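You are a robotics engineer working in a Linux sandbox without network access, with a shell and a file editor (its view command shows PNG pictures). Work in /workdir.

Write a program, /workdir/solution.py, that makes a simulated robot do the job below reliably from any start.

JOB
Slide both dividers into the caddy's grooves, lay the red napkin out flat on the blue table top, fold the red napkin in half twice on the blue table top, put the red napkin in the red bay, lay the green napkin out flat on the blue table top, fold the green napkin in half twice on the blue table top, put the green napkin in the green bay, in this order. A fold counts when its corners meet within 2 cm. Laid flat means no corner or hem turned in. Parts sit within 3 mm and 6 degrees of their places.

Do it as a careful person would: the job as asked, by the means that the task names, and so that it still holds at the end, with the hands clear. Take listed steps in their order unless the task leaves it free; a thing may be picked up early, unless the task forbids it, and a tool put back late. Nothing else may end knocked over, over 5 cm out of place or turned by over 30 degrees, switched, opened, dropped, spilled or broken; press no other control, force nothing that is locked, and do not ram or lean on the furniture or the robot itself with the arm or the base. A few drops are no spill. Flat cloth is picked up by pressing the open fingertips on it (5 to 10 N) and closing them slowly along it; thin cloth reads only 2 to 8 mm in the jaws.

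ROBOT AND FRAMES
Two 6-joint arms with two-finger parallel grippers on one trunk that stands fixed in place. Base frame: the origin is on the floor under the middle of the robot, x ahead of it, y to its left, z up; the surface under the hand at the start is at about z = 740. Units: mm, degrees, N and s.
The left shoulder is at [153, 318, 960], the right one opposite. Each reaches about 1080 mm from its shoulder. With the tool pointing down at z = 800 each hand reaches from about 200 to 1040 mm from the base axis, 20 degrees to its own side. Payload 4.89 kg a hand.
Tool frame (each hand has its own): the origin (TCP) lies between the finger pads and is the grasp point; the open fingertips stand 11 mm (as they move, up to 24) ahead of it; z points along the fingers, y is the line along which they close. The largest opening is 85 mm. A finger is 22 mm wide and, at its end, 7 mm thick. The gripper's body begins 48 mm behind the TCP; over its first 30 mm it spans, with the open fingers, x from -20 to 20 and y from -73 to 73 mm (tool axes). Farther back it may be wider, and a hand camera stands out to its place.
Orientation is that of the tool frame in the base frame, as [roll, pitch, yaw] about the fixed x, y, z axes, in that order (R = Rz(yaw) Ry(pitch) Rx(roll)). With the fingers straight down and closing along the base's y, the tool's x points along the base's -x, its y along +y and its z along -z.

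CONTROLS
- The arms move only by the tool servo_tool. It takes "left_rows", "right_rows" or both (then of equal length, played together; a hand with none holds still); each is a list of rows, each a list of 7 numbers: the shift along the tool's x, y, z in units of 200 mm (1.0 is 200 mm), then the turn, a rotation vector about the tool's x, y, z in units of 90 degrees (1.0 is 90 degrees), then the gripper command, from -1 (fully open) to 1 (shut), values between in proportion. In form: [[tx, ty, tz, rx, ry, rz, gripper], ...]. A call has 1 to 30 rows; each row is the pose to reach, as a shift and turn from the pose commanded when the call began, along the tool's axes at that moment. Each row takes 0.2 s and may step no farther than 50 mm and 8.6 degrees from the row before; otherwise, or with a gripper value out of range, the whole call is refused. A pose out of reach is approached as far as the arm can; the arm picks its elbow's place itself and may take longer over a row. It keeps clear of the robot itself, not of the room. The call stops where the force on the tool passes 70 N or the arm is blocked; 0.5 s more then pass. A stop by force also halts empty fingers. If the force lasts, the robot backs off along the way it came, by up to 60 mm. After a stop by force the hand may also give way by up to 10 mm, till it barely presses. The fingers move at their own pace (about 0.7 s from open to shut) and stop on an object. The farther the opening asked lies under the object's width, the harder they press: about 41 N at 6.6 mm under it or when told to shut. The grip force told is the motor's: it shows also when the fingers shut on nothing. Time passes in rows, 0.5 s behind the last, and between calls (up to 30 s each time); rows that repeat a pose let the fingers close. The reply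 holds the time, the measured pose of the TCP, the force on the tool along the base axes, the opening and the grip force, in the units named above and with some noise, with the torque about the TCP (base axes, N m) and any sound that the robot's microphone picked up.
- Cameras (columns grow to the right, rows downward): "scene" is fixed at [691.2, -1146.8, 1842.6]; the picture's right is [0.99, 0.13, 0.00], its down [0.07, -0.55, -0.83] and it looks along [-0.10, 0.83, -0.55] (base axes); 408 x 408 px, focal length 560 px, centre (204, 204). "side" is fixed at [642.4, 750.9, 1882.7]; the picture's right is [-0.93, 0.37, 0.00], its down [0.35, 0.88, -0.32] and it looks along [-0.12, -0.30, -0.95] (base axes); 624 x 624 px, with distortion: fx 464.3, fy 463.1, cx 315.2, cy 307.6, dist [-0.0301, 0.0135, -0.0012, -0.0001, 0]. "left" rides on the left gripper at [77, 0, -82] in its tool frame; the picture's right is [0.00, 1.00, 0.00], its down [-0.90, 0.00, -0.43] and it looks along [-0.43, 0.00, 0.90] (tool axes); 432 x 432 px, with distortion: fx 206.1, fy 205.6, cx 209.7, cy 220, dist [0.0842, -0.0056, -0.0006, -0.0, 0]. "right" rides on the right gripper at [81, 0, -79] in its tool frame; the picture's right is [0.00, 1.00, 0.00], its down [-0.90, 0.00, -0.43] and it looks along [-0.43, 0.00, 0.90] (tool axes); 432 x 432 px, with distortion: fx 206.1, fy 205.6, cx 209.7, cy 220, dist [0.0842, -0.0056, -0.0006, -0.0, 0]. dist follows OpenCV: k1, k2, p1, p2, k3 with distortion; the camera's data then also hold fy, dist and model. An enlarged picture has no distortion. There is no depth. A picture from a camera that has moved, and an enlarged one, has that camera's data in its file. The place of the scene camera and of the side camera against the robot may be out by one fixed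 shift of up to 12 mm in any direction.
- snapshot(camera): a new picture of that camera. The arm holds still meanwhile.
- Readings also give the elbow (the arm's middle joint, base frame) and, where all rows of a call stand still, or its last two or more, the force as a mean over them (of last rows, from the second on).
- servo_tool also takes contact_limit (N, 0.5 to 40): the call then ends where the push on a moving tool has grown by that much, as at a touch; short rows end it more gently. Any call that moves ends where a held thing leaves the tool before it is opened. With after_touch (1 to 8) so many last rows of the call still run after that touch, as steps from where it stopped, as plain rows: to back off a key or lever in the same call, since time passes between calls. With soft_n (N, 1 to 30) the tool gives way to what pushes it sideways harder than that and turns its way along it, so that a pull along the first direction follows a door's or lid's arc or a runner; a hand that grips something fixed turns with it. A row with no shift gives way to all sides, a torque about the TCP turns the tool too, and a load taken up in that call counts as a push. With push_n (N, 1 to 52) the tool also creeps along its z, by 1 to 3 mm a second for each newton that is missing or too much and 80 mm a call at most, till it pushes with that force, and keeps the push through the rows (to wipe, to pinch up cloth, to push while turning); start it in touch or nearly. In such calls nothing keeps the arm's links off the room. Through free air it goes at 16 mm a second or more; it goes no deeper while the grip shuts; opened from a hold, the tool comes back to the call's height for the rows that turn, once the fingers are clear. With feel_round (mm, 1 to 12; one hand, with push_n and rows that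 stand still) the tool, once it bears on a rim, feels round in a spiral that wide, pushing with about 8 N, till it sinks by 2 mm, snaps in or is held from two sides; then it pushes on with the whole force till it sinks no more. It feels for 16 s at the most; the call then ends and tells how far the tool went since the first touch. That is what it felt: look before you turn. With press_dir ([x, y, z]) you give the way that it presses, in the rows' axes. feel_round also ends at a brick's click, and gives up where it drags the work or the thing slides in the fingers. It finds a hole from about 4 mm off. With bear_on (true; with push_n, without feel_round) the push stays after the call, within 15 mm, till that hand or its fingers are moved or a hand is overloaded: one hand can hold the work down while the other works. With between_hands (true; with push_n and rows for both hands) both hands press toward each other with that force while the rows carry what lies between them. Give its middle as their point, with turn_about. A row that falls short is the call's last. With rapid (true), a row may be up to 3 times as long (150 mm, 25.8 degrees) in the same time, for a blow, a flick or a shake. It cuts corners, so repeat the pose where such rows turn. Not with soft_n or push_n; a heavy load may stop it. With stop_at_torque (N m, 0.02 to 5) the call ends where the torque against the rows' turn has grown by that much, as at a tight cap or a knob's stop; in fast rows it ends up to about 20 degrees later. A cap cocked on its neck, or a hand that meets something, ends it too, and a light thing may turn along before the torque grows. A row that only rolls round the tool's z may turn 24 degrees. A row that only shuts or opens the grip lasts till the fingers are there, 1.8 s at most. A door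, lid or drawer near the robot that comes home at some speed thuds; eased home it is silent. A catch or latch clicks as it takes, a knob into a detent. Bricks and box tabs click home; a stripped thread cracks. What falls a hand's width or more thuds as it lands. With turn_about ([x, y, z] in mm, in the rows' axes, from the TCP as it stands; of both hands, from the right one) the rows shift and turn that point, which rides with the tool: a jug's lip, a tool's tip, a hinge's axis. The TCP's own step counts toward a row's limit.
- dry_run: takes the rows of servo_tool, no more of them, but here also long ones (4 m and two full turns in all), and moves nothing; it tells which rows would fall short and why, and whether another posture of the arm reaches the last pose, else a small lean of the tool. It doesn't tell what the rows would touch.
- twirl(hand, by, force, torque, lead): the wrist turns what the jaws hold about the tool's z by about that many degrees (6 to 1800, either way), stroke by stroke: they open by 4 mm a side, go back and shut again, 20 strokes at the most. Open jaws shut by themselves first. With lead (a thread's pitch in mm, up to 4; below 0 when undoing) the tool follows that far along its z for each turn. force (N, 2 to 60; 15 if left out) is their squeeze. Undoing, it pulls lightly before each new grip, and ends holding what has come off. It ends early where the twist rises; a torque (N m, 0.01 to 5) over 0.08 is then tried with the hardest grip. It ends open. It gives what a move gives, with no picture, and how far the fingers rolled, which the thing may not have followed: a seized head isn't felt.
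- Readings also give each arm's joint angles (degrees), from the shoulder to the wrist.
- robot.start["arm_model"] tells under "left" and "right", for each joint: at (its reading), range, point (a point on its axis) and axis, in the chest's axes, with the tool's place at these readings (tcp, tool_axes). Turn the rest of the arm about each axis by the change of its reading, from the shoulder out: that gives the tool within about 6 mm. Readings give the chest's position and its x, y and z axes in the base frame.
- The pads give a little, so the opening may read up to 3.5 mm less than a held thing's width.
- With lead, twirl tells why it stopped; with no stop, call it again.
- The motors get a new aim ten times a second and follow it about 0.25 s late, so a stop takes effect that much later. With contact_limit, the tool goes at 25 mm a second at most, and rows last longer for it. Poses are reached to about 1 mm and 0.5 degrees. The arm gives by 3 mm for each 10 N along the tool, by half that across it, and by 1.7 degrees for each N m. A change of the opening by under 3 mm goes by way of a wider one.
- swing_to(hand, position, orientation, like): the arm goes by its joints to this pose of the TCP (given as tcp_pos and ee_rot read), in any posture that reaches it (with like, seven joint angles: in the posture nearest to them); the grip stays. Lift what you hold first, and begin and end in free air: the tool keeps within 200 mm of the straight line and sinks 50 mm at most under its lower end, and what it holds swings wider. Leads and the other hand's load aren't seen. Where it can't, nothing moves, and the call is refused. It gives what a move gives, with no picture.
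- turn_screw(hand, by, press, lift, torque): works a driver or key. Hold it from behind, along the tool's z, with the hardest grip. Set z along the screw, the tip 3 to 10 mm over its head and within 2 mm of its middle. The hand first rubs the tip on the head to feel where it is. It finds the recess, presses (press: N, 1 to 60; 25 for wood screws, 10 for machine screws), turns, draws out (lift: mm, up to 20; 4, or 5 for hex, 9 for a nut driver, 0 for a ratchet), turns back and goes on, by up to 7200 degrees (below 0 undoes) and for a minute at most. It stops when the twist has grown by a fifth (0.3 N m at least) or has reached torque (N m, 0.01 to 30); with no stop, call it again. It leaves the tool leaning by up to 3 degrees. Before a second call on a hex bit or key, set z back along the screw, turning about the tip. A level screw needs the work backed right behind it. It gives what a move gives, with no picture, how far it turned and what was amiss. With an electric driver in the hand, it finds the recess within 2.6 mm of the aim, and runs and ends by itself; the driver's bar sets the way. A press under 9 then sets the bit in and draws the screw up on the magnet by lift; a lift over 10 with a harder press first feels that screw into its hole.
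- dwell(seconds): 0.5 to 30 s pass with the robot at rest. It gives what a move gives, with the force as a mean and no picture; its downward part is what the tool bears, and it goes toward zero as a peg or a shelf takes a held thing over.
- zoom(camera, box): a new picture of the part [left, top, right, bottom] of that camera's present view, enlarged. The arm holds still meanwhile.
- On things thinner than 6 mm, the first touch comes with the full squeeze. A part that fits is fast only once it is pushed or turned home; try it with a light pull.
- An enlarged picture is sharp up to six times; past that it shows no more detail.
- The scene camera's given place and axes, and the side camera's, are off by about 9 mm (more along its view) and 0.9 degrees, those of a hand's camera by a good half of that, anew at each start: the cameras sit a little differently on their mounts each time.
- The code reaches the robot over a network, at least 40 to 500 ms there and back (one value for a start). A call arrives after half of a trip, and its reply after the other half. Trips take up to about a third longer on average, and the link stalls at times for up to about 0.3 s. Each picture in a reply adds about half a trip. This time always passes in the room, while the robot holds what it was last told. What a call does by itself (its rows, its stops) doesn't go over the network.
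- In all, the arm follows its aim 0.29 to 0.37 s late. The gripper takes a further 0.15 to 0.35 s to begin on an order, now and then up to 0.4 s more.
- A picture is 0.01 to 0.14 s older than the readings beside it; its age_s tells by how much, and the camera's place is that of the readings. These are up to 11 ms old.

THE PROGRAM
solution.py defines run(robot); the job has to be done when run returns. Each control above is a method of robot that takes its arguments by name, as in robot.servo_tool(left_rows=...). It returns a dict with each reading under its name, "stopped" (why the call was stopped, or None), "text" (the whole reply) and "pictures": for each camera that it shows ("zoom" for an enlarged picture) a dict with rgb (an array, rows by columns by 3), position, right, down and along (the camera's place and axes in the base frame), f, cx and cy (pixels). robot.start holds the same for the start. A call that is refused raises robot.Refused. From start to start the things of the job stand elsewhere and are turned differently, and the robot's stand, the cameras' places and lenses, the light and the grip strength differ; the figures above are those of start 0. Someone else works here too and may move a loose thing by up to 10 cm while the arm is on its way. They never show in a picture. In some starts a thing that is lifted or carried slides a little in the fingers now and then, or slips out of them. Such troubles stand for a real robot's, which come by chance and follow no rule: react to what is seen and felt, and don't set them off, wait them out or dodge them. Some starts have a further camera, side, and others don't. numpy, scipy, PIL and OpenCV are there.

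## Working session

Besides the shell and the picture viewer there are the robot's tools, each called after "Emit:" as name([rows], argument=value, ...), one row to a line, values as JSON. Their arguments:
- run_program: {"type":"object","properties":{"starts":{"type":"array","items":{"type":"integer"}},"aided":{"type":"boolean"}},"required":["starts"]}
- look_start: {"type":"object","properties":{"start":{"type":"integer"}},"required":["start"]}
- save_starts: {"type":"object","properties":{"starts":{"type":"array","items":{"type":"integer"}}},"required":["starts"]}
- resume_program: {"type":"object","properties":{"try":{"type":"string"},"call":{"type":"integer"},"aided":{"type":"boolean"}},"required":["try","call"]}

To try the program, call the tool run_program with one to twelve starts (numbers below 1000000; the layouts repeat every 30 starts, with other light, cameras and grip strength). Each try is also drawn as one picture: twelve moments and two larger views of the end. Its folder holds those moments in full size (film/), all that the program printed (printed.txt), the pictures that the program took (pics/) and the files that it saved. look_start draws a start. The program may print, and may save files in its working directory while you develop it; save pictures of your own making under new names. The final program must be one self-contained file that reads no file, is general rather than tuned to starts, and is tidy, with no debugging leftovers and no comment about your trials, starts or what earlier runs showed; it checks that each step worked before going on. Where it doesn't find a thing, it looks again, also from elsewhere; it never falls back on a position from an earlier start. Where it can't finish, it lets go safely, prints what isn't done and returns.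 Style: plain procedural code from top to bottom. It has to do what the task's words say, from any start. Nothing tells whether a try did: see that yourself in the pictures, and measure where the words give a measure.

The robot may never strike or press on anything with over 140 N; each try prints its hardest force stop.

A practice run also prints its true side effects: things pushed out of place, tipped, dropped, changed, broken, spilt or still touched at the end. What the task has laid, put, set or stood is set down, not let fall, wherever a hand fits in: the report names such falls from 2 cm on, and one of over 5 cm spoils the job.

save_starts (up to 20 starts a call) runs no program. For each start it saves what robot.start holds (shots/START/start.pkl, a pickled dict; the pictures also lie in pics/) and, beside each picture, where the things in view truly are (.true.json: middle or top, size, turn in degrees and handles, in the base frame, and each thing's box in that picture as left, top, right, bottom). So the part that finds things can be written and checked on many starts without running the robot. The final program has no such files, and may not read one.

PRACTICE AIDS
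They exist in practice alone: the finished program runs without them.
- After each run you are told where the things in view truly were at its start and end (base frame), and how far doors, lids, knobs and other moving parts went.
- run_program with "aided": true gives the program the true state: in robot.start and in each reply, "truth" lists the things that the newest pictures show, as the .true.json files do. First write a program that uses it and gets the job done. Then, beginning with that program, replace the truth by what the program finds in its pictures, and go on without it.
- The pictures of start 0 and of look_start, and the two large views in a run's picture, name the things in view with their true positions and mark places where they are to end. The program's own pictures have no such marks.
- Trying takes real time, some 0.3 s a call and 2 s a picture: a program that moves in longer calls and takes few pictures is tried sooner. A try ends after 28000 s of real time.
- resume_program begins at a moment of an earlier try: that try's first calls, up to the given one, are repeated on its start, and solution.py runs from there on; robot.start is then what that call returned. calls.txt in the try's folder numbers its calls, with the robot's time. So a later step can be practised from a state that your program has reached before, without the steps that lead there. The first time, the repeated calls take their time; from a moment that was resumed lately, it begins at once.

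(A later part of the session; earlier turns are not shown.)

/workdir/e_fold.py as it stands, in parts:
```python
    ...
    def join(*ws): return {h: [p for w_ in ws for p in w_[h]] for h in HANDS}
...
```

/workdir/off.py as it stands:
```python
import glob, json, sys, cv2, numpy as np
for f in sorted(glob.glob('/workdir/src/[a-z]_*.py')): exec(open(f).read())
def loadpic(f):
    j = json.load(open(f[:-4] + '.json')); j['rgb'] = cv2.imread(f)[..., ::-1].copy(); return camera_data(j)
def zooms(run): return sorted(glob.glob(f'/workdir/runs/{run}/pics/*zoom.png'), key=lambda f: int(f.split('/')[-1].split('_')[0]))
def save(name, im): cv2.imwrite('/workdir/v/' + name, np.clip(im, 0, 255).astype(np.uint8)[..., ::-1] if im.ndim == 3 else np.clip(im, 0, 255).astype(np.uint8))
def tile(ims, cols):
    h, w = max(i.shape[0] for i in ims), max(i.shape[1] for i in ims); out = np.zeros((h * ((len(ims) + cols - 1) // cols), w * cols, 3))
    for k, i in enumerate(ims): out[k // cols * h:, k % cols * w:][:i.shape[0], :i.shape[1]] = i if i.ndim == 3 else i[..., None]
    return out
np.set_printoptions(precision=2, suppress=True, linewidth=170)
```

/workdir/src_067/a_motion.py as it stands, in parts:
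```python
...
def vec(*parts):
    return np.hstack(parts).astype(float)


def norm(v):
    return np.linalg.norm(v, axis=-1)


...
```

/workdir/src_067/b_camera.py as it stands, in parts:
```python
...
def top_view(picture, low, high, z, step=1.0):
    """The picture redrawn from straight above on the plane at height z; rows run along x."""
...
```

Emit:
run_program(starts=[144,145,146,147,148,149,150,151,152,153,154,155])

```text
start 144: the program ran to its end; ended at 1186 s after 461 calls; force stops 0; side effects: none; picture: runs/067_start144/film.png
truly, at the start (base frame, mm): divider middle [608.0, 389.0, 766.0], turned -98.0 degrees; divider middle [673.0, 290.0, 766.0], turned -96.0 degrees; red napkin middle [475.0, 701.0, 759.0], its own corners [[462.0, 781.0, 741.0], [390.0, 681.0, 764.0], [434.0, 593.0, 741.0], [567.0, 773.0, 741.0]], 31% lying open; blue table top top [608.0, 380.0, 740.0], turned -90.0 degrees; red bay top [463.0, 45.0, 746.0], turned -90.0 degrees; green napkin middle [695.0, 690.0, 757.0], its own corners [[692.0, 796.0, 759.0], [682.0, 703.0, 741.0], [690.0, 562.0, 741.0], [730.0, 737.0, 741.0]], 25% lying open; green bay top [715.0, 45.0, 746.0], turned -90.0 degrees; table caddy middle [589.0, 45.0, 762.0], turned -90.0 degrees; light switch rocker middle [884.0, -200.0, 1143.0], turned to 7.0 degrees (shut -7.0, open 7.0)
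truly, at the end (base frame, mm): divider middle [566.0, 46.0, 772.0], turned -90.0 degrees; divider middle [610.0, 47.0, 772.0], turned -90.0 degrees; red napkin middle [458.0, 47.0, 750.0], its own corners [[386.0, 112.0, 753.0], [387.0, 116.0, 747.0], [389.0, 117.0, 748.0], [389.0, 115.0, 751.0]], 25% lying open; blue table top top [608.0, 380.0, 740.0], turned -90.0 degrees; red bay top [462.0, 45.0, 746.0], turned -90.0 degrees; green napkin middle [716.0, 44.0, 749.0], its own corners [[643.0, 113.0, 754.0], [642.0, 113.0, 747.0], [642.0, 115.0, 748.0], [644.0, 117.0, 748.0]], 26% lying open; green bay top [714.0, 46.0, 746.0], turned -90.0 degrees
truly, parts that move: light switch rocker turns from -7 (shut) to 7 (open) degrees: 7 at the start, 7 to 7 on the way, 7 at the end
Done: find the table and the caddy
Done: slide a divider into the groove beside the red bay
Done: slide a divider into the groove beside the green bay
Done: lay out, fold and stow the red napkin
Done: lay out, fold and stow the green napkin

start 145: the program ran to its end; ended at 1232 s after 545 calls; force stops 0; side effects: none; picture: runs/067_start145/film.png
truly, at the start (base frame, mm): divider middle [571.0, 373.0, 766.0], turned -123.0 degrees; divider middle [674.0, 314.0, 766.0], turned -100.0 degrees; red napkin middle [475.0, 701.0, 759.0], its own corners [[462.0, 781.0, 741.0], [390.0, 681.0, 764.0], [434.0, 593.0, 741.0], [567.0, 773.0, 741.0]], 31% lying open; blue table top top [608.0, 380.0, 740.0], turned -90.0 degrees; red bay top [463.0, 45.0, 746.0], turned -90.0 degrees; green napkin middle [695.0, 690.0, 757.0], its own corners [[692.0, 796.0, 759.0], [682.0, 703.0, 741.0], [690.0, 562.0, 741.0], [730.0, 737.0, 741.0]], 25% lying open; green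 bay top [715.0, 45.0, 746.0], turned -90.0 degrees; table caddy middle [589.0, 45.0, 762.0], turned -90.0 degrees; light switch rocker middle [884.0, -200.0, 1143.0], turned to 7.0 degrees (shut -7.0, open 7.0)
truly, at the end (base frame, mm): divider middle [570.0, 45.0, 772.0], turned -90.0 degrees; divider middle [613.0, 45.0, 772.0], turned -90.0 degrees; red napkin middle [468.0, 50.0, 749.0], its own corners [[389.0, 114.0, 753.0], [394.0, 115.0, 747.0], [394.0, 114.0, 748.0], [393.0, 112.0, 752.0]], 26% lying open; blue table top top [608.0, 380.0, 740.0], turned -90.0 degrees; red bay top [465.0, 45.0, 746.0], turned -90.0 degrees; green napkin middle [713.0, 47.0, 749.0], its own corners [[642.0, 111.0, 751.0], [652.0, 110.0, 746.0], [642.0, 115.0, 748.0], [643.0, 113.0, 749.0]], 27% lying open; green bay top [717.0, 45.0, 746.0], turned -90.0 degrees
truly, parts that move: light switch rocker turns from -7 (shut) to 7 (open) degrees: 7 at the start, 7 to 7 on the way, 7 at the end
Done: find the table and the caddy
Done: slide a divider into the groove beside the red bay
Done: slide a divider into the groove beside the green bay
Done: lay out, fold and stow the red napkin
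Done: lay out, fold and stow the green napkin

start 146: the program ran to its end; ended at 1791 s after 705 calls; force stops 0; side effects: none; picture: runs/067_start146/film.png
truly, at the start (base frame, mm): divider middle [558.0, 348.0, 766.0], turned -94.0 degrees; divider middle [668.0, 269.0, 766.0], turned -70.0 degrees; red napkin middle [475.0, 701.0, 759.0], its own corners [[462.0, 781.0, 741.0], [390.0, 681.0, 764.0], [434.0, 593.0, 741.0], [567.0, 773.0, 741.0]], 31% lying open; blue table top top [608.0, 380.0, 740.0], turned -90.0 degrees; red bay top [463.0, 45.0, 746.0], turned -90.0 degrees; green napkin middle [695.0, 690.0, 757.0], its own corners [[692.0, 796.0, 759.0], [682.0, 703.0, 741.0], [690.0, 562.0, 741.0], [730.0, 737.0, 741.0]], 25% lying open; green bay top [715.0, 45.0, 746.0], turned -90.0 degrees; table caddy middle [589.0, 45.0, 762.0], turned -90.0 degrees
truly, at the end (base frame, mm): divider middle [567.0, 45.0, 772.0], turned -90.0 degrees; divider middle [611.0, 46.0, 772.0], turned -90.0 degrees; red napkin middle [469.0, 46.0, 749.0], its own corners [[397.0, 119.0, 752.0], [399.0, 112.0, 751.0], [396.0, 119.0, 754.0], [397.0, 106.0, 752.0]], 25% lying open; blue table top top [608.0, 380.0, 740.0], turned -90.0 degrees; red bay top [463.0, 45.0, 746.0], turned -90.0 degrees; green napkin middle [714.0, 49.0, 749.0], its own corners [[642.0, 122.0, 748.0], [644.0, 117.0, 756.0], [644.0, 119.0, 757.0], [651.0, 104.0, 746.0]], 26% lying open; green bay top [715.0, 45.0, 746.0], turned -90.0 degrees
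truly, parts that move: light switch rocker turns from -7 (shut) to 7 (open) degrees: 7 at the start, 7 to 7 on the way, 7 at the end
Done: find the table and the caddy
Done: slide a divider into the groove beside the red bay
Done: slide a divider into the groove beside the green bay
Done: lay out, fold and stow the red napkin
Done: lay out, fold and stow the green napkin

start 147: the program ran to its end; ended at 1813 s after 759 calls; force stops 0; side effects: none; picture: runs/067_start147/film.png
truly, at the start (base frame, mm): divider middle [606.0, 309.0, 766.0], turned -84.0 degrees; divider middle [553.0, 381.0, 766.0], turned -99.0 degrees; red napkin middle [474.0, 701.0, 759.0], its own corners [[462.0, 781.0, 741.0], [390.0, 682.0, 764.0], [434.0, 594.0, 741.0], [567.0, 773.0, 741.0]], 31% lying open; blue table top top [608.0, 380.0, 740.0], turned -90.0 degrees; red bay top [463.0, 45.0, 746.0], turned -90.0 degrees; green napkin middle [695.0, 691.0, 757.0], its own corners [[692.0, 796.0, 759.0], [681.0, 703.0, 741.0], [689.0, 562.0, 741.0], [729.0, 737.0, 741.0]], 25% lying open; green bay top [715.0, 45.0, 746.0], turned -90.0 degrees; table caddy middle [589.0, 45.0, 762.0], turned -90.0 degrees; light switch rocker middle [885.0, -200.0, 1143.0], turned to 7.0 degrees (shut -7.0, open 7.0)
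truly, at the end (base frame, mm): divider middle [612.0, 45.0, 772.0], turned -90.0 degrees; divider middle [567.0, 46.0, 772.0], turned -90.0 degrees; red napkin middle [459.0, 49.0, 749.0], its own corners [[386.0, 119.0, 753.0], [382.0, 114.0, 747.0], [385.0, 116.0, 747.0], [388.0, 115.0, 750.0]], 26% lying open; blue table top top [608.0, 380.0, 740.0], turned -90.0 degrees; red bay top [463.0, 45.0, 746.0], turned -90.0 degrees; green napkin middle [718.0, 50.0, 749.0], its own corners [[648.0, 118.0, 757.0], [648.0, 120.0, 754.0], [644.0, 123.0, 750.0], [643.0, 123.0, 747.0]], 27% lying open; green bay top [715.0, 45.0, 746.0], turned -90.0 degrees
truly, parts that move: light switch rocker turns from -7 (shut) to 7 (open) degrees: 7 at the start, 7 to 7 on the way, 7 at the end
Done: find the table and the caddy
Done: slide a divider into the groove beside the red bay
Done: slide a divider into the groove beside the green bay
Done: lay out, fold and stow the red napkin
Done: lay out, fold and stow the green napkin

start 148: the program ran to its end; ended at 860 s after 401 calls; force stops 0; side effects: none; picture: runs/067_start148/film.png
truly, at the start (base frame, mm): divider middle [558.0, 330.0, 766.0], turned -117.0 degrees; divider middle [686.0, 358.0, 766.0], turned -115.0 degrees; red napkin middle [475.0, 701.0, 759.0], its own corners [[462.0, 781.0, 741.0], [390.0, 681.0, 764.0], [434.0, 593.0, 741.0], [567.0, 773.0, 741.0]], 31% lying open; blue table top top [608.0, 380.0, 740.0], turned -90.0 degrees; red bay top [463.0, 45.0, 746.0], turned -90.0 degrees; green napkin middle [695.0, 690.0, 757.0], its own corners [[692.0, 796.0, 759.0], [682.0, 703.0, 741.0], [690.0, 562.0, 741.0], [730.0, 737.0, 741.0]], 25% lying open; green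 bay top [715.0, 45.0, 746.0], turned -90.0 degrees; table caddy middle [589.0, 45.0, 762.0], turned -90.0 degrees
truly, at the end (base frame, mm): divider middle [565.0, 47.0, 772.0], turned -90.0 degrees; divider middle [609.0, 47.0, 772.0], turned -90.0 degrees; red napkin middle [458.0, 50.0, 750.0], its own corners [[389.0, 116.0, 752.0], [382.0, 116.0, 747.0], [386.0, 117.0, 748.0], [387.0, 121.0, 751.0]], 27% lying open; blue table top top [608.0, 380.0, 740.0], turned -90.0 degrees; red bay top [461.0, 46.0, 746.0], turned -90.0 degrees; green napkin middle [709.0, 46.0, 749.0], its own corners [[635.0, 113.0, 751.0], [633.0, 109.0, 747.0], [636.0, 119.0, 747.0], [636.0, 116.0, 748.0]], 25% lying open; green bay top [713.0, 47.0, 746.0], turned -90.0 degrees
truly, parts that move: light switch rocker turns from -7 (shut) to 7 (open) degrees: 7 at the start, 7 to 7 on the way, 7 at the end
Done: find the table and the caddy
Done: slide a divider into the groove beside the red bay
Done: slide a divider into the groove beside the green bay
Done: lay out, fold and stow the red napkin
Done: lay out, fold and stow the green napkin

start 149: the program ran to its end; ended at 954 s after 392 calls; force stops 0; side effects: none; picture: runs/067_start149/film.png
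truly, at the start (base frame, mm): divider middle [560.0, 312.0, 766.0], turned -109.0 degrees; divider middle [690.0, 286.0, 766.0], turned -95.0 degrees; red napkin middle [474.0, 701.0, 759.0], its own corners [[462.0, 781.0, 741.0], [390.0, 682.0, 764.0], [434.0, 594.0, 741.0], [567.0, 773.0, 741.0]], 31% lying open; blue table top top [608.0, 380.0, 740.0], turned -90.0 degrees; red bay top [463.0, 45.0, 746.0], turned -90.0 degrees; green napkin middle [695.0, 691.0, 757.0], its own corners [[692.0, 796.0, 759.0], [681.0, 703.0, 741.0], [689.0, 562.0, 741.0], [729.0, 737.0, 741.0]], 25% lying open; green bay top [715.0, 45.0, 746.0], turned -90.0 degrees; table caddy middle [589.0, 45.0, 762.0], turned -90.0 degrees
truly, at the end (base frame, mm): divider middle [564.0, 46.0, 772.0], turned -90.0 degrees; divider middle [609.0, 46.0, 772.0], turned -90.0 degrees; red napkin middle [467.0, 50.0, 752.0], its own corners [[396.0, 114.0, 755.0], [394.0, 119.0, 748.0], [393.0, 115.0, 749.0], [395.0, 114.0, 750.0]], 25% lying open; blue table top top [608.0, 380.0, 740.0], turned -90.0 degrees; red bay top [460.0, 45.0, 746.0], turned -90.0 degrees; green napkin middle [709.0, 47.0, 751.0], its own corners [[644.0, 113.0, 751.0], [641.0, 120.0, 747.0], [644.0, 123.0, 747.0], [651.0, 116.0, 750.0]], 26% lying open; green bay top [712.0, 46.0, 746.0], turned -90.0 degrees
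Done: find the table and the caddy
Done: slide a divider into the groove beside the red bay
Done: slide a divider into the groove beside the green bay
Done: lay out, fold and stow the red napkin
Done: lay out, fold and stow the green napkin

start 150: the program ran to its end; ended at 1491 s after 693 calls; force stops 0; side effects: none; picture: runs/067_start150/film.png
truly, at the start (base frame, mm): divider middle [576.0, 360.0, 766.0], turned -58.0 degrees; divider middle [692.0, 323.0, 766.0], turned -92.0 degrees; red napkin middle [475.0, 701.0, 759.0], its own corners [[462.0, 781.0, 741.0], [390.0, 681.0, 764.0], [434.0, 593.0, 741.0], [567.0, 773.0, 741.0]], 31% lying open; blue table top top [608.0, 380.0, 740.0], turned -90.0 degrees; red bay top [463.0, 45.0, 746.0], turned -90.0 degrees; green napkin middle [695.0, 690.0, 757.0], its own corners [[692.0, 796.0, 759.0], [682.0, 703.0, 741.0], [690.0, 562.0, 741.0], [730.0, 737.0, 741.0]], 25% lying open; green bay top [715.0, 45.0, 746.0], turned -90.0 degrees; table caddy middle [589.0, 45.0, 762.0], turned -90.0 degrees
truly, at the end (base frame, mm): divider middle [567.0, 45.0, 772.0], turned -90.0 degrees; divider middle [611.0, 46.0, 772.0], turned -90.0 degrees; red napkin middle [461.0, 47.0, 749.0], its own corners [[386.0, 115.0, 754.0], [399.0, 113.0, 748.0], [391.0, 109.0, 761.0], [391.0, 118.0, 756.0]], 26% lying open; blue table top top [608.0, 380.0, 740.0], turned -90.0 degrees; red bay top [463.0, 45.0, 746.0], turned -90.0 degrees; green napkin middle [713.0, 48.0, 749.0], its own corners [[644.0, 115.0, 755.0], [636.0, 117.0, 747.0], [638.0, 119.0, 748.0], [644.0, 120.0, 752.0]], 27% lying open; green bay top [715.0, 45.0, 746.0], turned -90.0 degrees
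truly, parts that move: light switch rocker turns from -7 (shut) to 7 (open) degrees: 7 at the start, 7 to 7 on the way, 7 at the end
Done: find the table and the caddy
Done: slide a divider into the groove beside the red bay
Done: slide a divider into the groove beside the green bay
Done: lay out, fold and stow the red napkin
Done: lay out, fold and stow the green napkin

start 151: the program ran to its end; ended at 1222 s after 572 calls; force stops 0; side effects: none; picture: runs/067_start151/film.png
truly, at the start (base frame, mm): divider middle [560.0, 298.0, 766.0], turned -110.0 degrees; divider middle [648.0, 346.0, 766.0], turned -101.0 degrees; red napkin middle [475.0, 701.0, 759.0], its own corners [[462.0, 781.0, 741.0], [390.0, 681.0, 764.0], [434.0, 593.0, 741.0], [567.0, 773.0, 741.0]], 31% lying open; blue table top top [608.0, 380.0, 740.0], turned -90.0 degrees; red bay top [463.0, 45.0, 746.0], turned -90.0 degrees; green napkin middle [695.0, 690.0, 757.0], its own corners [[692.0, 796.0, 759.0], [682.0, 703.0, 741.0], [690.0, 562.0, 741.0], [730.0, 737.0, 741.0]], 25% lying open; green bay top [715.0, 45.0, 746.0], turned -90.0 degrees; table caddy middle [589.0, 45.0, 762.0], turned -90.0 degrees
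truly, at the end (base frame, mm): divider middle [566.0, 45.0, 772.0], turned -90.0 degrees; divider middle [611.0, 46.0, 772.0], turned -90.0 degrees; red napkin middle [459.0, 51.0, 750.0], its own corners [[387.0, 115.0, 756.0], [384.0, 116.0, 750.0], [386.0, 116.0, 750.0], [387.0, 121.0, 751.0]], 26% lying open; blue table top top [608.0, 380.0, 740.0], turned -90.0 degrees; red bay top [462.0, 45.0, 746.0], turned -90.0 degrees; green napkin middle [711.0, 49.0, 749.0], its own corners [[641.0, 114.0, 756.0], [637.0, 121.0, 747.0], [637.0, 123.0, 748.0], [643.0, 118.0, 749.0]], 27% lying open; green bay top [714.0, 46.0, 746.0], turned -90.0 degrees
truly, parts that move: light switch rocker turns from -7 (shut) to 7 (open) degrees: 7 at the start, 7 to 7 on the way, 7 at the end
Done: find the table and the caddy
Done: slide a divider into the groove beside the red bay
Done: slide a divider into the groove beside the green bay
Done: lay out, fold and stow the red napkin
Done: lay out, fold and stow the green napkin

start 152: the program ran to its end; ended at 2587 s after 1063 calls; force stops 0; side effects: none; picture: runs/067_start152/film.png
truly, at the start (base frame, mm): divider middle [545.0, 345.0, 766.0], turned -118.0 degrees; divider middle [686.0, 343.0, 766.0], turned -81.0 degrees; red napkin middle [475.0, 701.0, 759.0], its own corners [[462.0, 781.0, 741.0], [390.0, 681.0, 764.0], [434.0, 593.0, 741.0], [567.0, 773.0, 741.0]], 31% lying open; blue table top top [608.0, 380.0, 740.0], turned -90.0 degrees; red bay top [463.0, 45.0, 746.0], turned -90.0 degrees; green napkin middle [695.0, 690.0, 757.0], its own corners [[692.0, 796.0, 759.0], [682.0, 703.0, 741.0], [690.0, 562.0, 741.0], [730.0, 737.0, 741.0]], 25% lying open; green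 bay top [715.0, 45.0, 746.0], turned -90.0 degrees; table caddy middle [589.0, 45.0, 762.0], turned -90.0 degrees
truly, at the end (base frame, mm): divider middle [566.0, 45.0, 772.0], turned -90.0 degrees; divider middle [610.0, 46.0, 772.0], turned -90.0 degrees; red napkin middle [461.0, 47.0, 750.0], its own corners [[388.0, 120.0, 748.0], [388.0, 112.0, 748.0], [386.0, 118.0, 747.0], [390.0, 109.0, 758.0]], 25% lying open; blue table top top [608.0, 380.0, 740.0], turned -90.0 degrees; red bay top [463.0, 45.0, 746.0], turned -90.0 degrees; green napkin middle [713.0, 46.0, 750.0], its own corners [[642.0, 118.0, 759.0], [644.0, 119.0, 753.0], [641.0, 120.0, 752.0], [644.0, 106.0, 756.0]], 26% lying open; green bay top [715.0, 45.0, 746.0], turned -90.0 degrees
Done: find the table and the caddy
Done: slide a divider into the groove beside the red bay
Done: slide a divider into the groove beside the green bay
Done: lay out, fold and stow the red napkin
Done: lay out, fold and stow the green napkin

start 153: the program ran to its end; ended at 1007 s after 433 calls; force stops 0; side effects: none; picture: runs/067_start153/film.png
truly, at the start (base frame, mm): divider middle [570.0, 296.0, 766.0], turned -76.0 degrees; divider middle [693.0, 315.0, 766.0], turned -80.0 degrees; red napkin middle [475.0, 701.0, 759.0], its own corners [[462.0, 781.0, 741.0], [390.0, 681.0, 764.0], [434.0, 593.0, 741.0], [567.0, 773.0, 741.0]], 31% lying open; blue table top top [608.0, 380.0, 740.0], turned -90.0 degrees; red bay top [463.0, 45.0, 746.0], turned -90.0 degrees; green napkin middle [695.0, 690.0, 757.0], its own corners [[692.0, 796.0, 759.0], [682.0, 703.0, 741.0], [690.0, 562.0, 741.0], [730.0, 737.0, 741.0]], 25% lying open; green bay top [715.0,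 45.0, 746.0], turned -90.0 degrees; table caddy middle [589.0, 45.0, 762.0], turned -90.0 degrees; light switch rocker middle [884.0, -200.0, 1143.0], turned to 7.0 degrees (shut -7.0, open 7.0)
truly, at the end (base frame, mm): divider middle [564.0, 47.0, 772.0], turned -90.0 degrees; divider middle [608.0, 48.0, 772.0], turned -90.0 degrees; red napkin middle [457.0, 54.0, 750.0], its own corners [[390.0, 123.0, 753.0], [391.0, 130.0, 747.0], [394.0, 127.0, 748.0], [391.0, 126.0, 748.0]], 25% lying open; blue table top top [608.0, 380.0, 740.0], turned -90.0 degrees; red bay top [460.0, 46.0, 746.0], turned -90.0 degrees; green napkin middle [705.0, 51.0, 752.0], its own corners [[637.0, 125.0, 747.0], [639.0, 125.0, 748.0], [637.0, 124.0, 749.0], [640.0, 114.0, 756.0]], 24% lying open; green bay top [712.0, 48.0, 746.0], turned -90.0 degrees
truly, parts that move: light switch rocker turns from -7 (shut) to 7 (open) degrees: 7 at the start, 7 to 7 on the way, 7 at the end
Done: find the table and the caddy
Done: slide a divider into the groove beside the red bay
Done: slide a divider into the groove beside the green bay
Done: lay out, fold and stow the red napkin
Done: lay out, fold and stow the green napkin

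start 154: the program ran to its end; ended at 1194 s after 562 calls; force stops 0; side effects: none; picture: runs/067_start154/film.png
truly, at the start (base frame, mm): divider middle [560.0, 312.0, 766.0], turned -92.0 degrees; divider middle [656.0, 281.0, 766.0], turned -73.0 degrees; red napkin middle [475.0, 701.0, 759.0], its own corners [[462.0, 781.0, 741.0], [390.0, 681.0, 764.0], [434.0, 593.0, 741.0], [567.0, 773.0, 741.0]], 31% lying open; blue table top top [608.0, 380.0, 740.0], turned -90.0 degrees; red bay top [463.0, 45.0, 746.0], turned -90.0 degrees; green napkin middle [695.0, 690.0, 757.0], its own corners [[692.0, 796.0, 759.0], [682.0, 703.0, 741.0], [690.0, 562.0, 741.0], [730.0, 737.0, 741.0]], 25% lying open; green bay top [715.0, 45.0, 746.0], turned -90.0 degrees; table caddy middle [589.0, 45.0, 762.0], turned -90.0 degrees
truly, at the end (base frame, mm): divider middle [567.0, 45.0, 772.0], turned -90.0 degrees; divider middle [612.0, 44.0, 772.0], turned -90.0 degrees; red napkin middle [459.0, 46.0, 753.0], its own corners [[392.0, 111.0, 752.0], [390.0, 117.0, 747.0], [393.0, 112.0, 748.0], [393.0, 115.0, 750.0]], 24% lying open; blue table top top [608.0, 380.0, 740.0], turned -90.0 degrees; red bay top [463.0, 45.0, 746.0], turned -90.0 degrees; green napkin middle [717.0, 49.0, 751.0], its own corners [[648.0, 129.0, 747.0], [653.0, 120.0, 748.0], [650.0, 126.0, 749.0], [650.0, 110.0, 756.0]], 25% lying open; green bay top [715.0, 45.0, 746.0], turned -90.0 degrees
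Done: find the table and the caddy
Done: slide a divider into the groove beside the red bay
Done: slide a divider into the groove beside the green bay
Done: lay out, fold and stow the red napkin
Done: lay out, fold and stow the green napkin

start 155: the program ran to its end; ended at 1621 s after 702 calls; force stops 0; side effects: none; picture: runs/067_start155/film.png
truly, at the start (base frame, mm): divider middle [575.0, 300.0, 766.0], turned -101.0 degrees; divider middle [643.0, 330.0, 766.0], turned -97.0 degrees; red napkin middle [475.0, 701.0, 759.0], its own corners [[462.0, 781.0, 741.0], [390.0, 681.0, 764.0], [434.0, 593.0, 741.0], [567.0, 773.0, 741.0]], 31% lying open; blue table top top [608.0, 380.0, 740.0], turned -90.0 degrees; red bay top [463.0, 45.0, 746.0], turned -90.0 degrees; green napkin middle [695.0, 690.0, 757.0], its own corners [[692.0, 796.0, 759.0], [682.0, 703.0, 741.0], [690.0, 562.0, 741.0], [730.0, 737.0, 741.0]], 25% lying open; green bay top [715.0, 45.0, 746.0], turned -90.0 degrees; table caddy middle [589.0, 45.0, 762.0], turned -90.0 degrees
truly, at the end (base frame, mm): divider middle [567.0, 45.0, 772.0], turned -90.0 degrees; divider middle [612.0, 45.0, 772.0], turned -90.0 degrees; red napkin middle [463.0, 47.0, 750.0], its own corners [[393.0, 112.0, 752.0], [385.0, 121.0, 747.0], [388.0, 115.0, 748.0], [394.0, 118.0, 748.0]], 27% lying open; blue table top top [608.0, 380.0, 740.0], turned -90.0 degrees; red bay top [463.0, 45.0, 746.0], turned -90.0 degrees; green napkin middle [714.0, 44.0, 749.0], its own corners [[643.0, 118.0, 758.0], [657.0, 102.0, 747.0], [647.0, 111.0, 759.0], [649.0, 116.0, 761.0]], 27% lying open; green bay top [715.0, 44.0, 746.0], turned -90.0 degrees
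truly, parts that move: light switch rocker turns from -7 (shut) to 7 (open) degrees: 7 at the start, 7 to 7 on the way, 7 at the end
Done: find the table and the caddy
Done: slide a divider into the groove beside the red bay
Done: slide a divider into the groove beside the green bay
Done: lay out, fold and stow the red napkin
Done: lay out, fold and stow the green napkin
```

```bash
cd /workdir; ls runs/067_start144; cat > /tmp/f.py <<'EOF'
import numpy as np
D={144:([[386,112,753],[387,116,747],[389,117,748],[389,115,751]],[[643,113,754],[642,113,747],[642,115,748],[644,117,748]]),
145:([[389,114,753],[394,115,747],[394,114,748],[393,112,752]],[[642,111,751],[652,110,746],[642,115,748],[643,113,749]]),
146:([[397,119,752],[399,112,751],[396,119,754],[397,106,752]],[[642,122,748],[644,117,756],[644,119,757],[651,104,746]]),
147:([[386,119,753],[382,114,747],[385,116,747],[388,115,750]],[[648,118,757],[648,120,754],[644,123,750],[643,123,747]]),
148:([[389,116,752],[382,116,747],[386,117,748],[387,121,751]],[[635,113,751],[633,109,747],[636,119,747],[636,116,748]]),
149:([[396,114,755],[394,119,748],[393,115,749],[395,114,750]],[[644,113,751],[641,120,747],[644,123,747],[651,116,750]]),
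150:([[386,115,754],[399,113,748],[391,109,761],[391,118,756]],[[644,115,755],[636,117,747],[638,119,748],[644,120,752]]),
151:([[387,115,756],[384,116,750],[386,116,750],[387,121,751]],[[641,114,756],[637,121,747],[637,123,748],[643,118,749]]),
152:([[388,120,748],[388,112,748],[386,118,747],[390,109,758]],[[642,118,759],[644,119,753],[641,120,752],[644,106,756]]),
153:([[390,123,753],[391,130,747],[394,127,748],[391,126,748]],[[637,125,747],[639,125,748],[637,124,749],[640,114,756]]),
154:([[392,111,752],[390,117,747],[393,112,748],[393,115,750]],[[648,129,747],[653,120,748],[650,126,749],[650,110,756]]),
155:([[393,112,752],[385,121,747],[388,115,748],[394,118,748]],[[643,118,758],[657,102,747],[647,111,759],[649,116,761]])}
for s,p in D.items():
    o=[]
    for c in p:
        c=np.array(c,float); d=np.linalg.norm(c[:,None]-c,axis=2); e=np.linalg.norm(c[:,None,:2]-c[:,:2],axis=2)
        o.append('max3D %4.1f xy %4.1f  neighbours %s'%(d.max(),e.max(),[int(round(d[i,(i+1)%4])) for i in range(4)]))
    print(s,' | '.join(o))
EOF
python3 /tmp/f.py
```

```text
calls.txt
film
film.png
pics
printed.txt
solution.py
144 max3D  7.7 xy  5.8  neighbours [7, 2, 4, 5] | max3D  7.3 xy  4.5  neighbours [7, 2, 3, 7]
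145 max3D  7.9 xy  5.1  neighbours [8, 1, 5, 5] | max3D 11.4 xy 11.2  neighbours [11, 11, 2, 3]
146 max3D 13.2 xy 13.0  neighbours [7, 8, 13, 13] | max3D 20.2 xy 20.1  neighbours [10, 2, 20, 20]
147 max3D  8.8 xy  6.4  neighbours [9, 4, 4, 5] | max3D 12.2 xy  7.1  neighbours [4, 6, 3, 12]
148 max3D  8.6 xy  7.1  neighbours [9, 4, 5, 5] | max3D 10.4 xy 10.4  neighbours [6, 10, 3, 4]
149 max3D  8.8 xy  5.4  neighbours [9, 4, 2, 5] | max3D 11.2 xy 10.8  neighbours [9, 4, 10, 8]
150 max3D 15.8 xy 13.2  neighbours [14, 16, 10, 6] | max3D 11.5 xy  8.5  neighbours [11, 3, 7, 6]
151 max3D  7.8 xy  6.0  neighbours [7, 2, 5, 8] | max3D 12.7 xy  9.8  neighbours [12, 2, 8, 8]
152 max3D 15.0 xy 11.2  neighbours [8, 6, 15, 15] | max3D 14.9 xy 14.3  neighbours [6, 3, 15, 13]
153 max3D  9.3 xy  7.1  neighbours [9, 4, 3, 6] | max3D 14.5 xy 11.4  neighbours [2, 2, 13, 15]
154 max3D  8.1 xy  6.3  neighbours [8, 6, 4, 5] | max3D 21.1 xy 19.1  neighbours [10, 7, 17, 21]
155 max3D 13.0 xy 12.0  neighbours [13, 7, 7, 7] | max3D 23.9 xy 21.3  neighbours [24, 18, 6, 7]
```

```bash
cd /workdir && cat > /tmp/g.py <<'EOF'
exec(open('/workdir/off.py').read())
rows=[]
for s in sys.argv[1:]:
    Z=zooms('067_start'+s); ims=[]
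    for f in Z[-12:]:
        p=loadpic(f); print(s,f[-12:-9],p['position'].round(),round(p['f']),end=' | ')
    print()
EOF
python3 /tmp/g.py 146 154 155
```

```text
146 684 [383. 513. 982.] 310 | 146 687 [395. 213. 982.] 310 | 146 689 [696. 229. 981.] 307 | 146 692 [681. 528. 982.] 310 | 146 694 [ 467.  369. 1106.] 301 | 146 707 [ 486.  367. 1085.] 299 | 146 719 [ 406.  718. 1067.] 300 | 146 733 [478. 714. 980.] 306 | 146 735 [ 589.  123. 1043.] 307 | 146 745 [345. 735. 981.] 308 | 146 757 [673.  47. 980.] 306 | 146 764 [670.  45. 980.] 305 | 
154 532 [693. 221. 981.] 309 | 154 539 [ 462.  357. 1105.] 300 | 154 541 [694. 222. 981.] 309 | 154 545 [668. 520. 979.] 307 | 154 547 [ 462.  356. 1104.] 300 | 154 557 [ 482.  364. 1084.] 300 | 154 568 [ 403.  717. 1068.] 300 | 154 582 [476. 714. 982.] 306 | 154 584 [ 586.  120. 1046.] 309 | 154 594 [342. 734. 980.] 306 | 154 608 [672.  47. 981.] 305 | 154 615 [669.  44. 979.] 305 | 
155 680 [ 471.  352. 1106.] 302 | 155 682 [698. 496. 981.] 307 | 155 691 [ 481.  358. 1105.] 300 | 155 693 [698. 496. 981.] 307 | 155 695 [ 471.  349. 1105.] 300 | 155 706 [ 486.  365. 1086.] 300 | 155 716 [ 408.  718. 1069.] 302 | 155 731 [482. 712. 979.] 304 | 155 733 [ 591.  122. 1038.] 303 | 155 741 [345. 734. 981.] 306 | 155 753 [671.  44. 981.] 305 | 155 760 [670.  44. 980.] 306 | 
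```

```bash
cd /workdir && cat > /tmp/g.py <<'EOF'
exec(open('/workdir/off.py').read())
ims=[]
for s in sys.argv[1:]:
    Z=zooms('067_start'+s)
    for k,c,h,z in ((-8,(590,365),185,741),(-7,(545,365),170,741),(-5,(525,715),110,741),(-3,(400,735),130,741),(-2,(715,45),110,748),(-1,(715,45),110,748)):
        p=loadpic(Z[k]); c=vec(c)
        im=np.ascontiguousarray(np.clip(top_view(p,c-h,c+h,z,2*h/310)['rgb'],0,255).astype(np.uint8)[:310,:310]); cv2.putText(im,s,(3,13),0,.45,(255,255,255),1); ims.append(im)
save('a.png',tile(ims,6))
EOF
python3 /tmp/g.py 146 154 155 145 153
```

```text
(no output)
```

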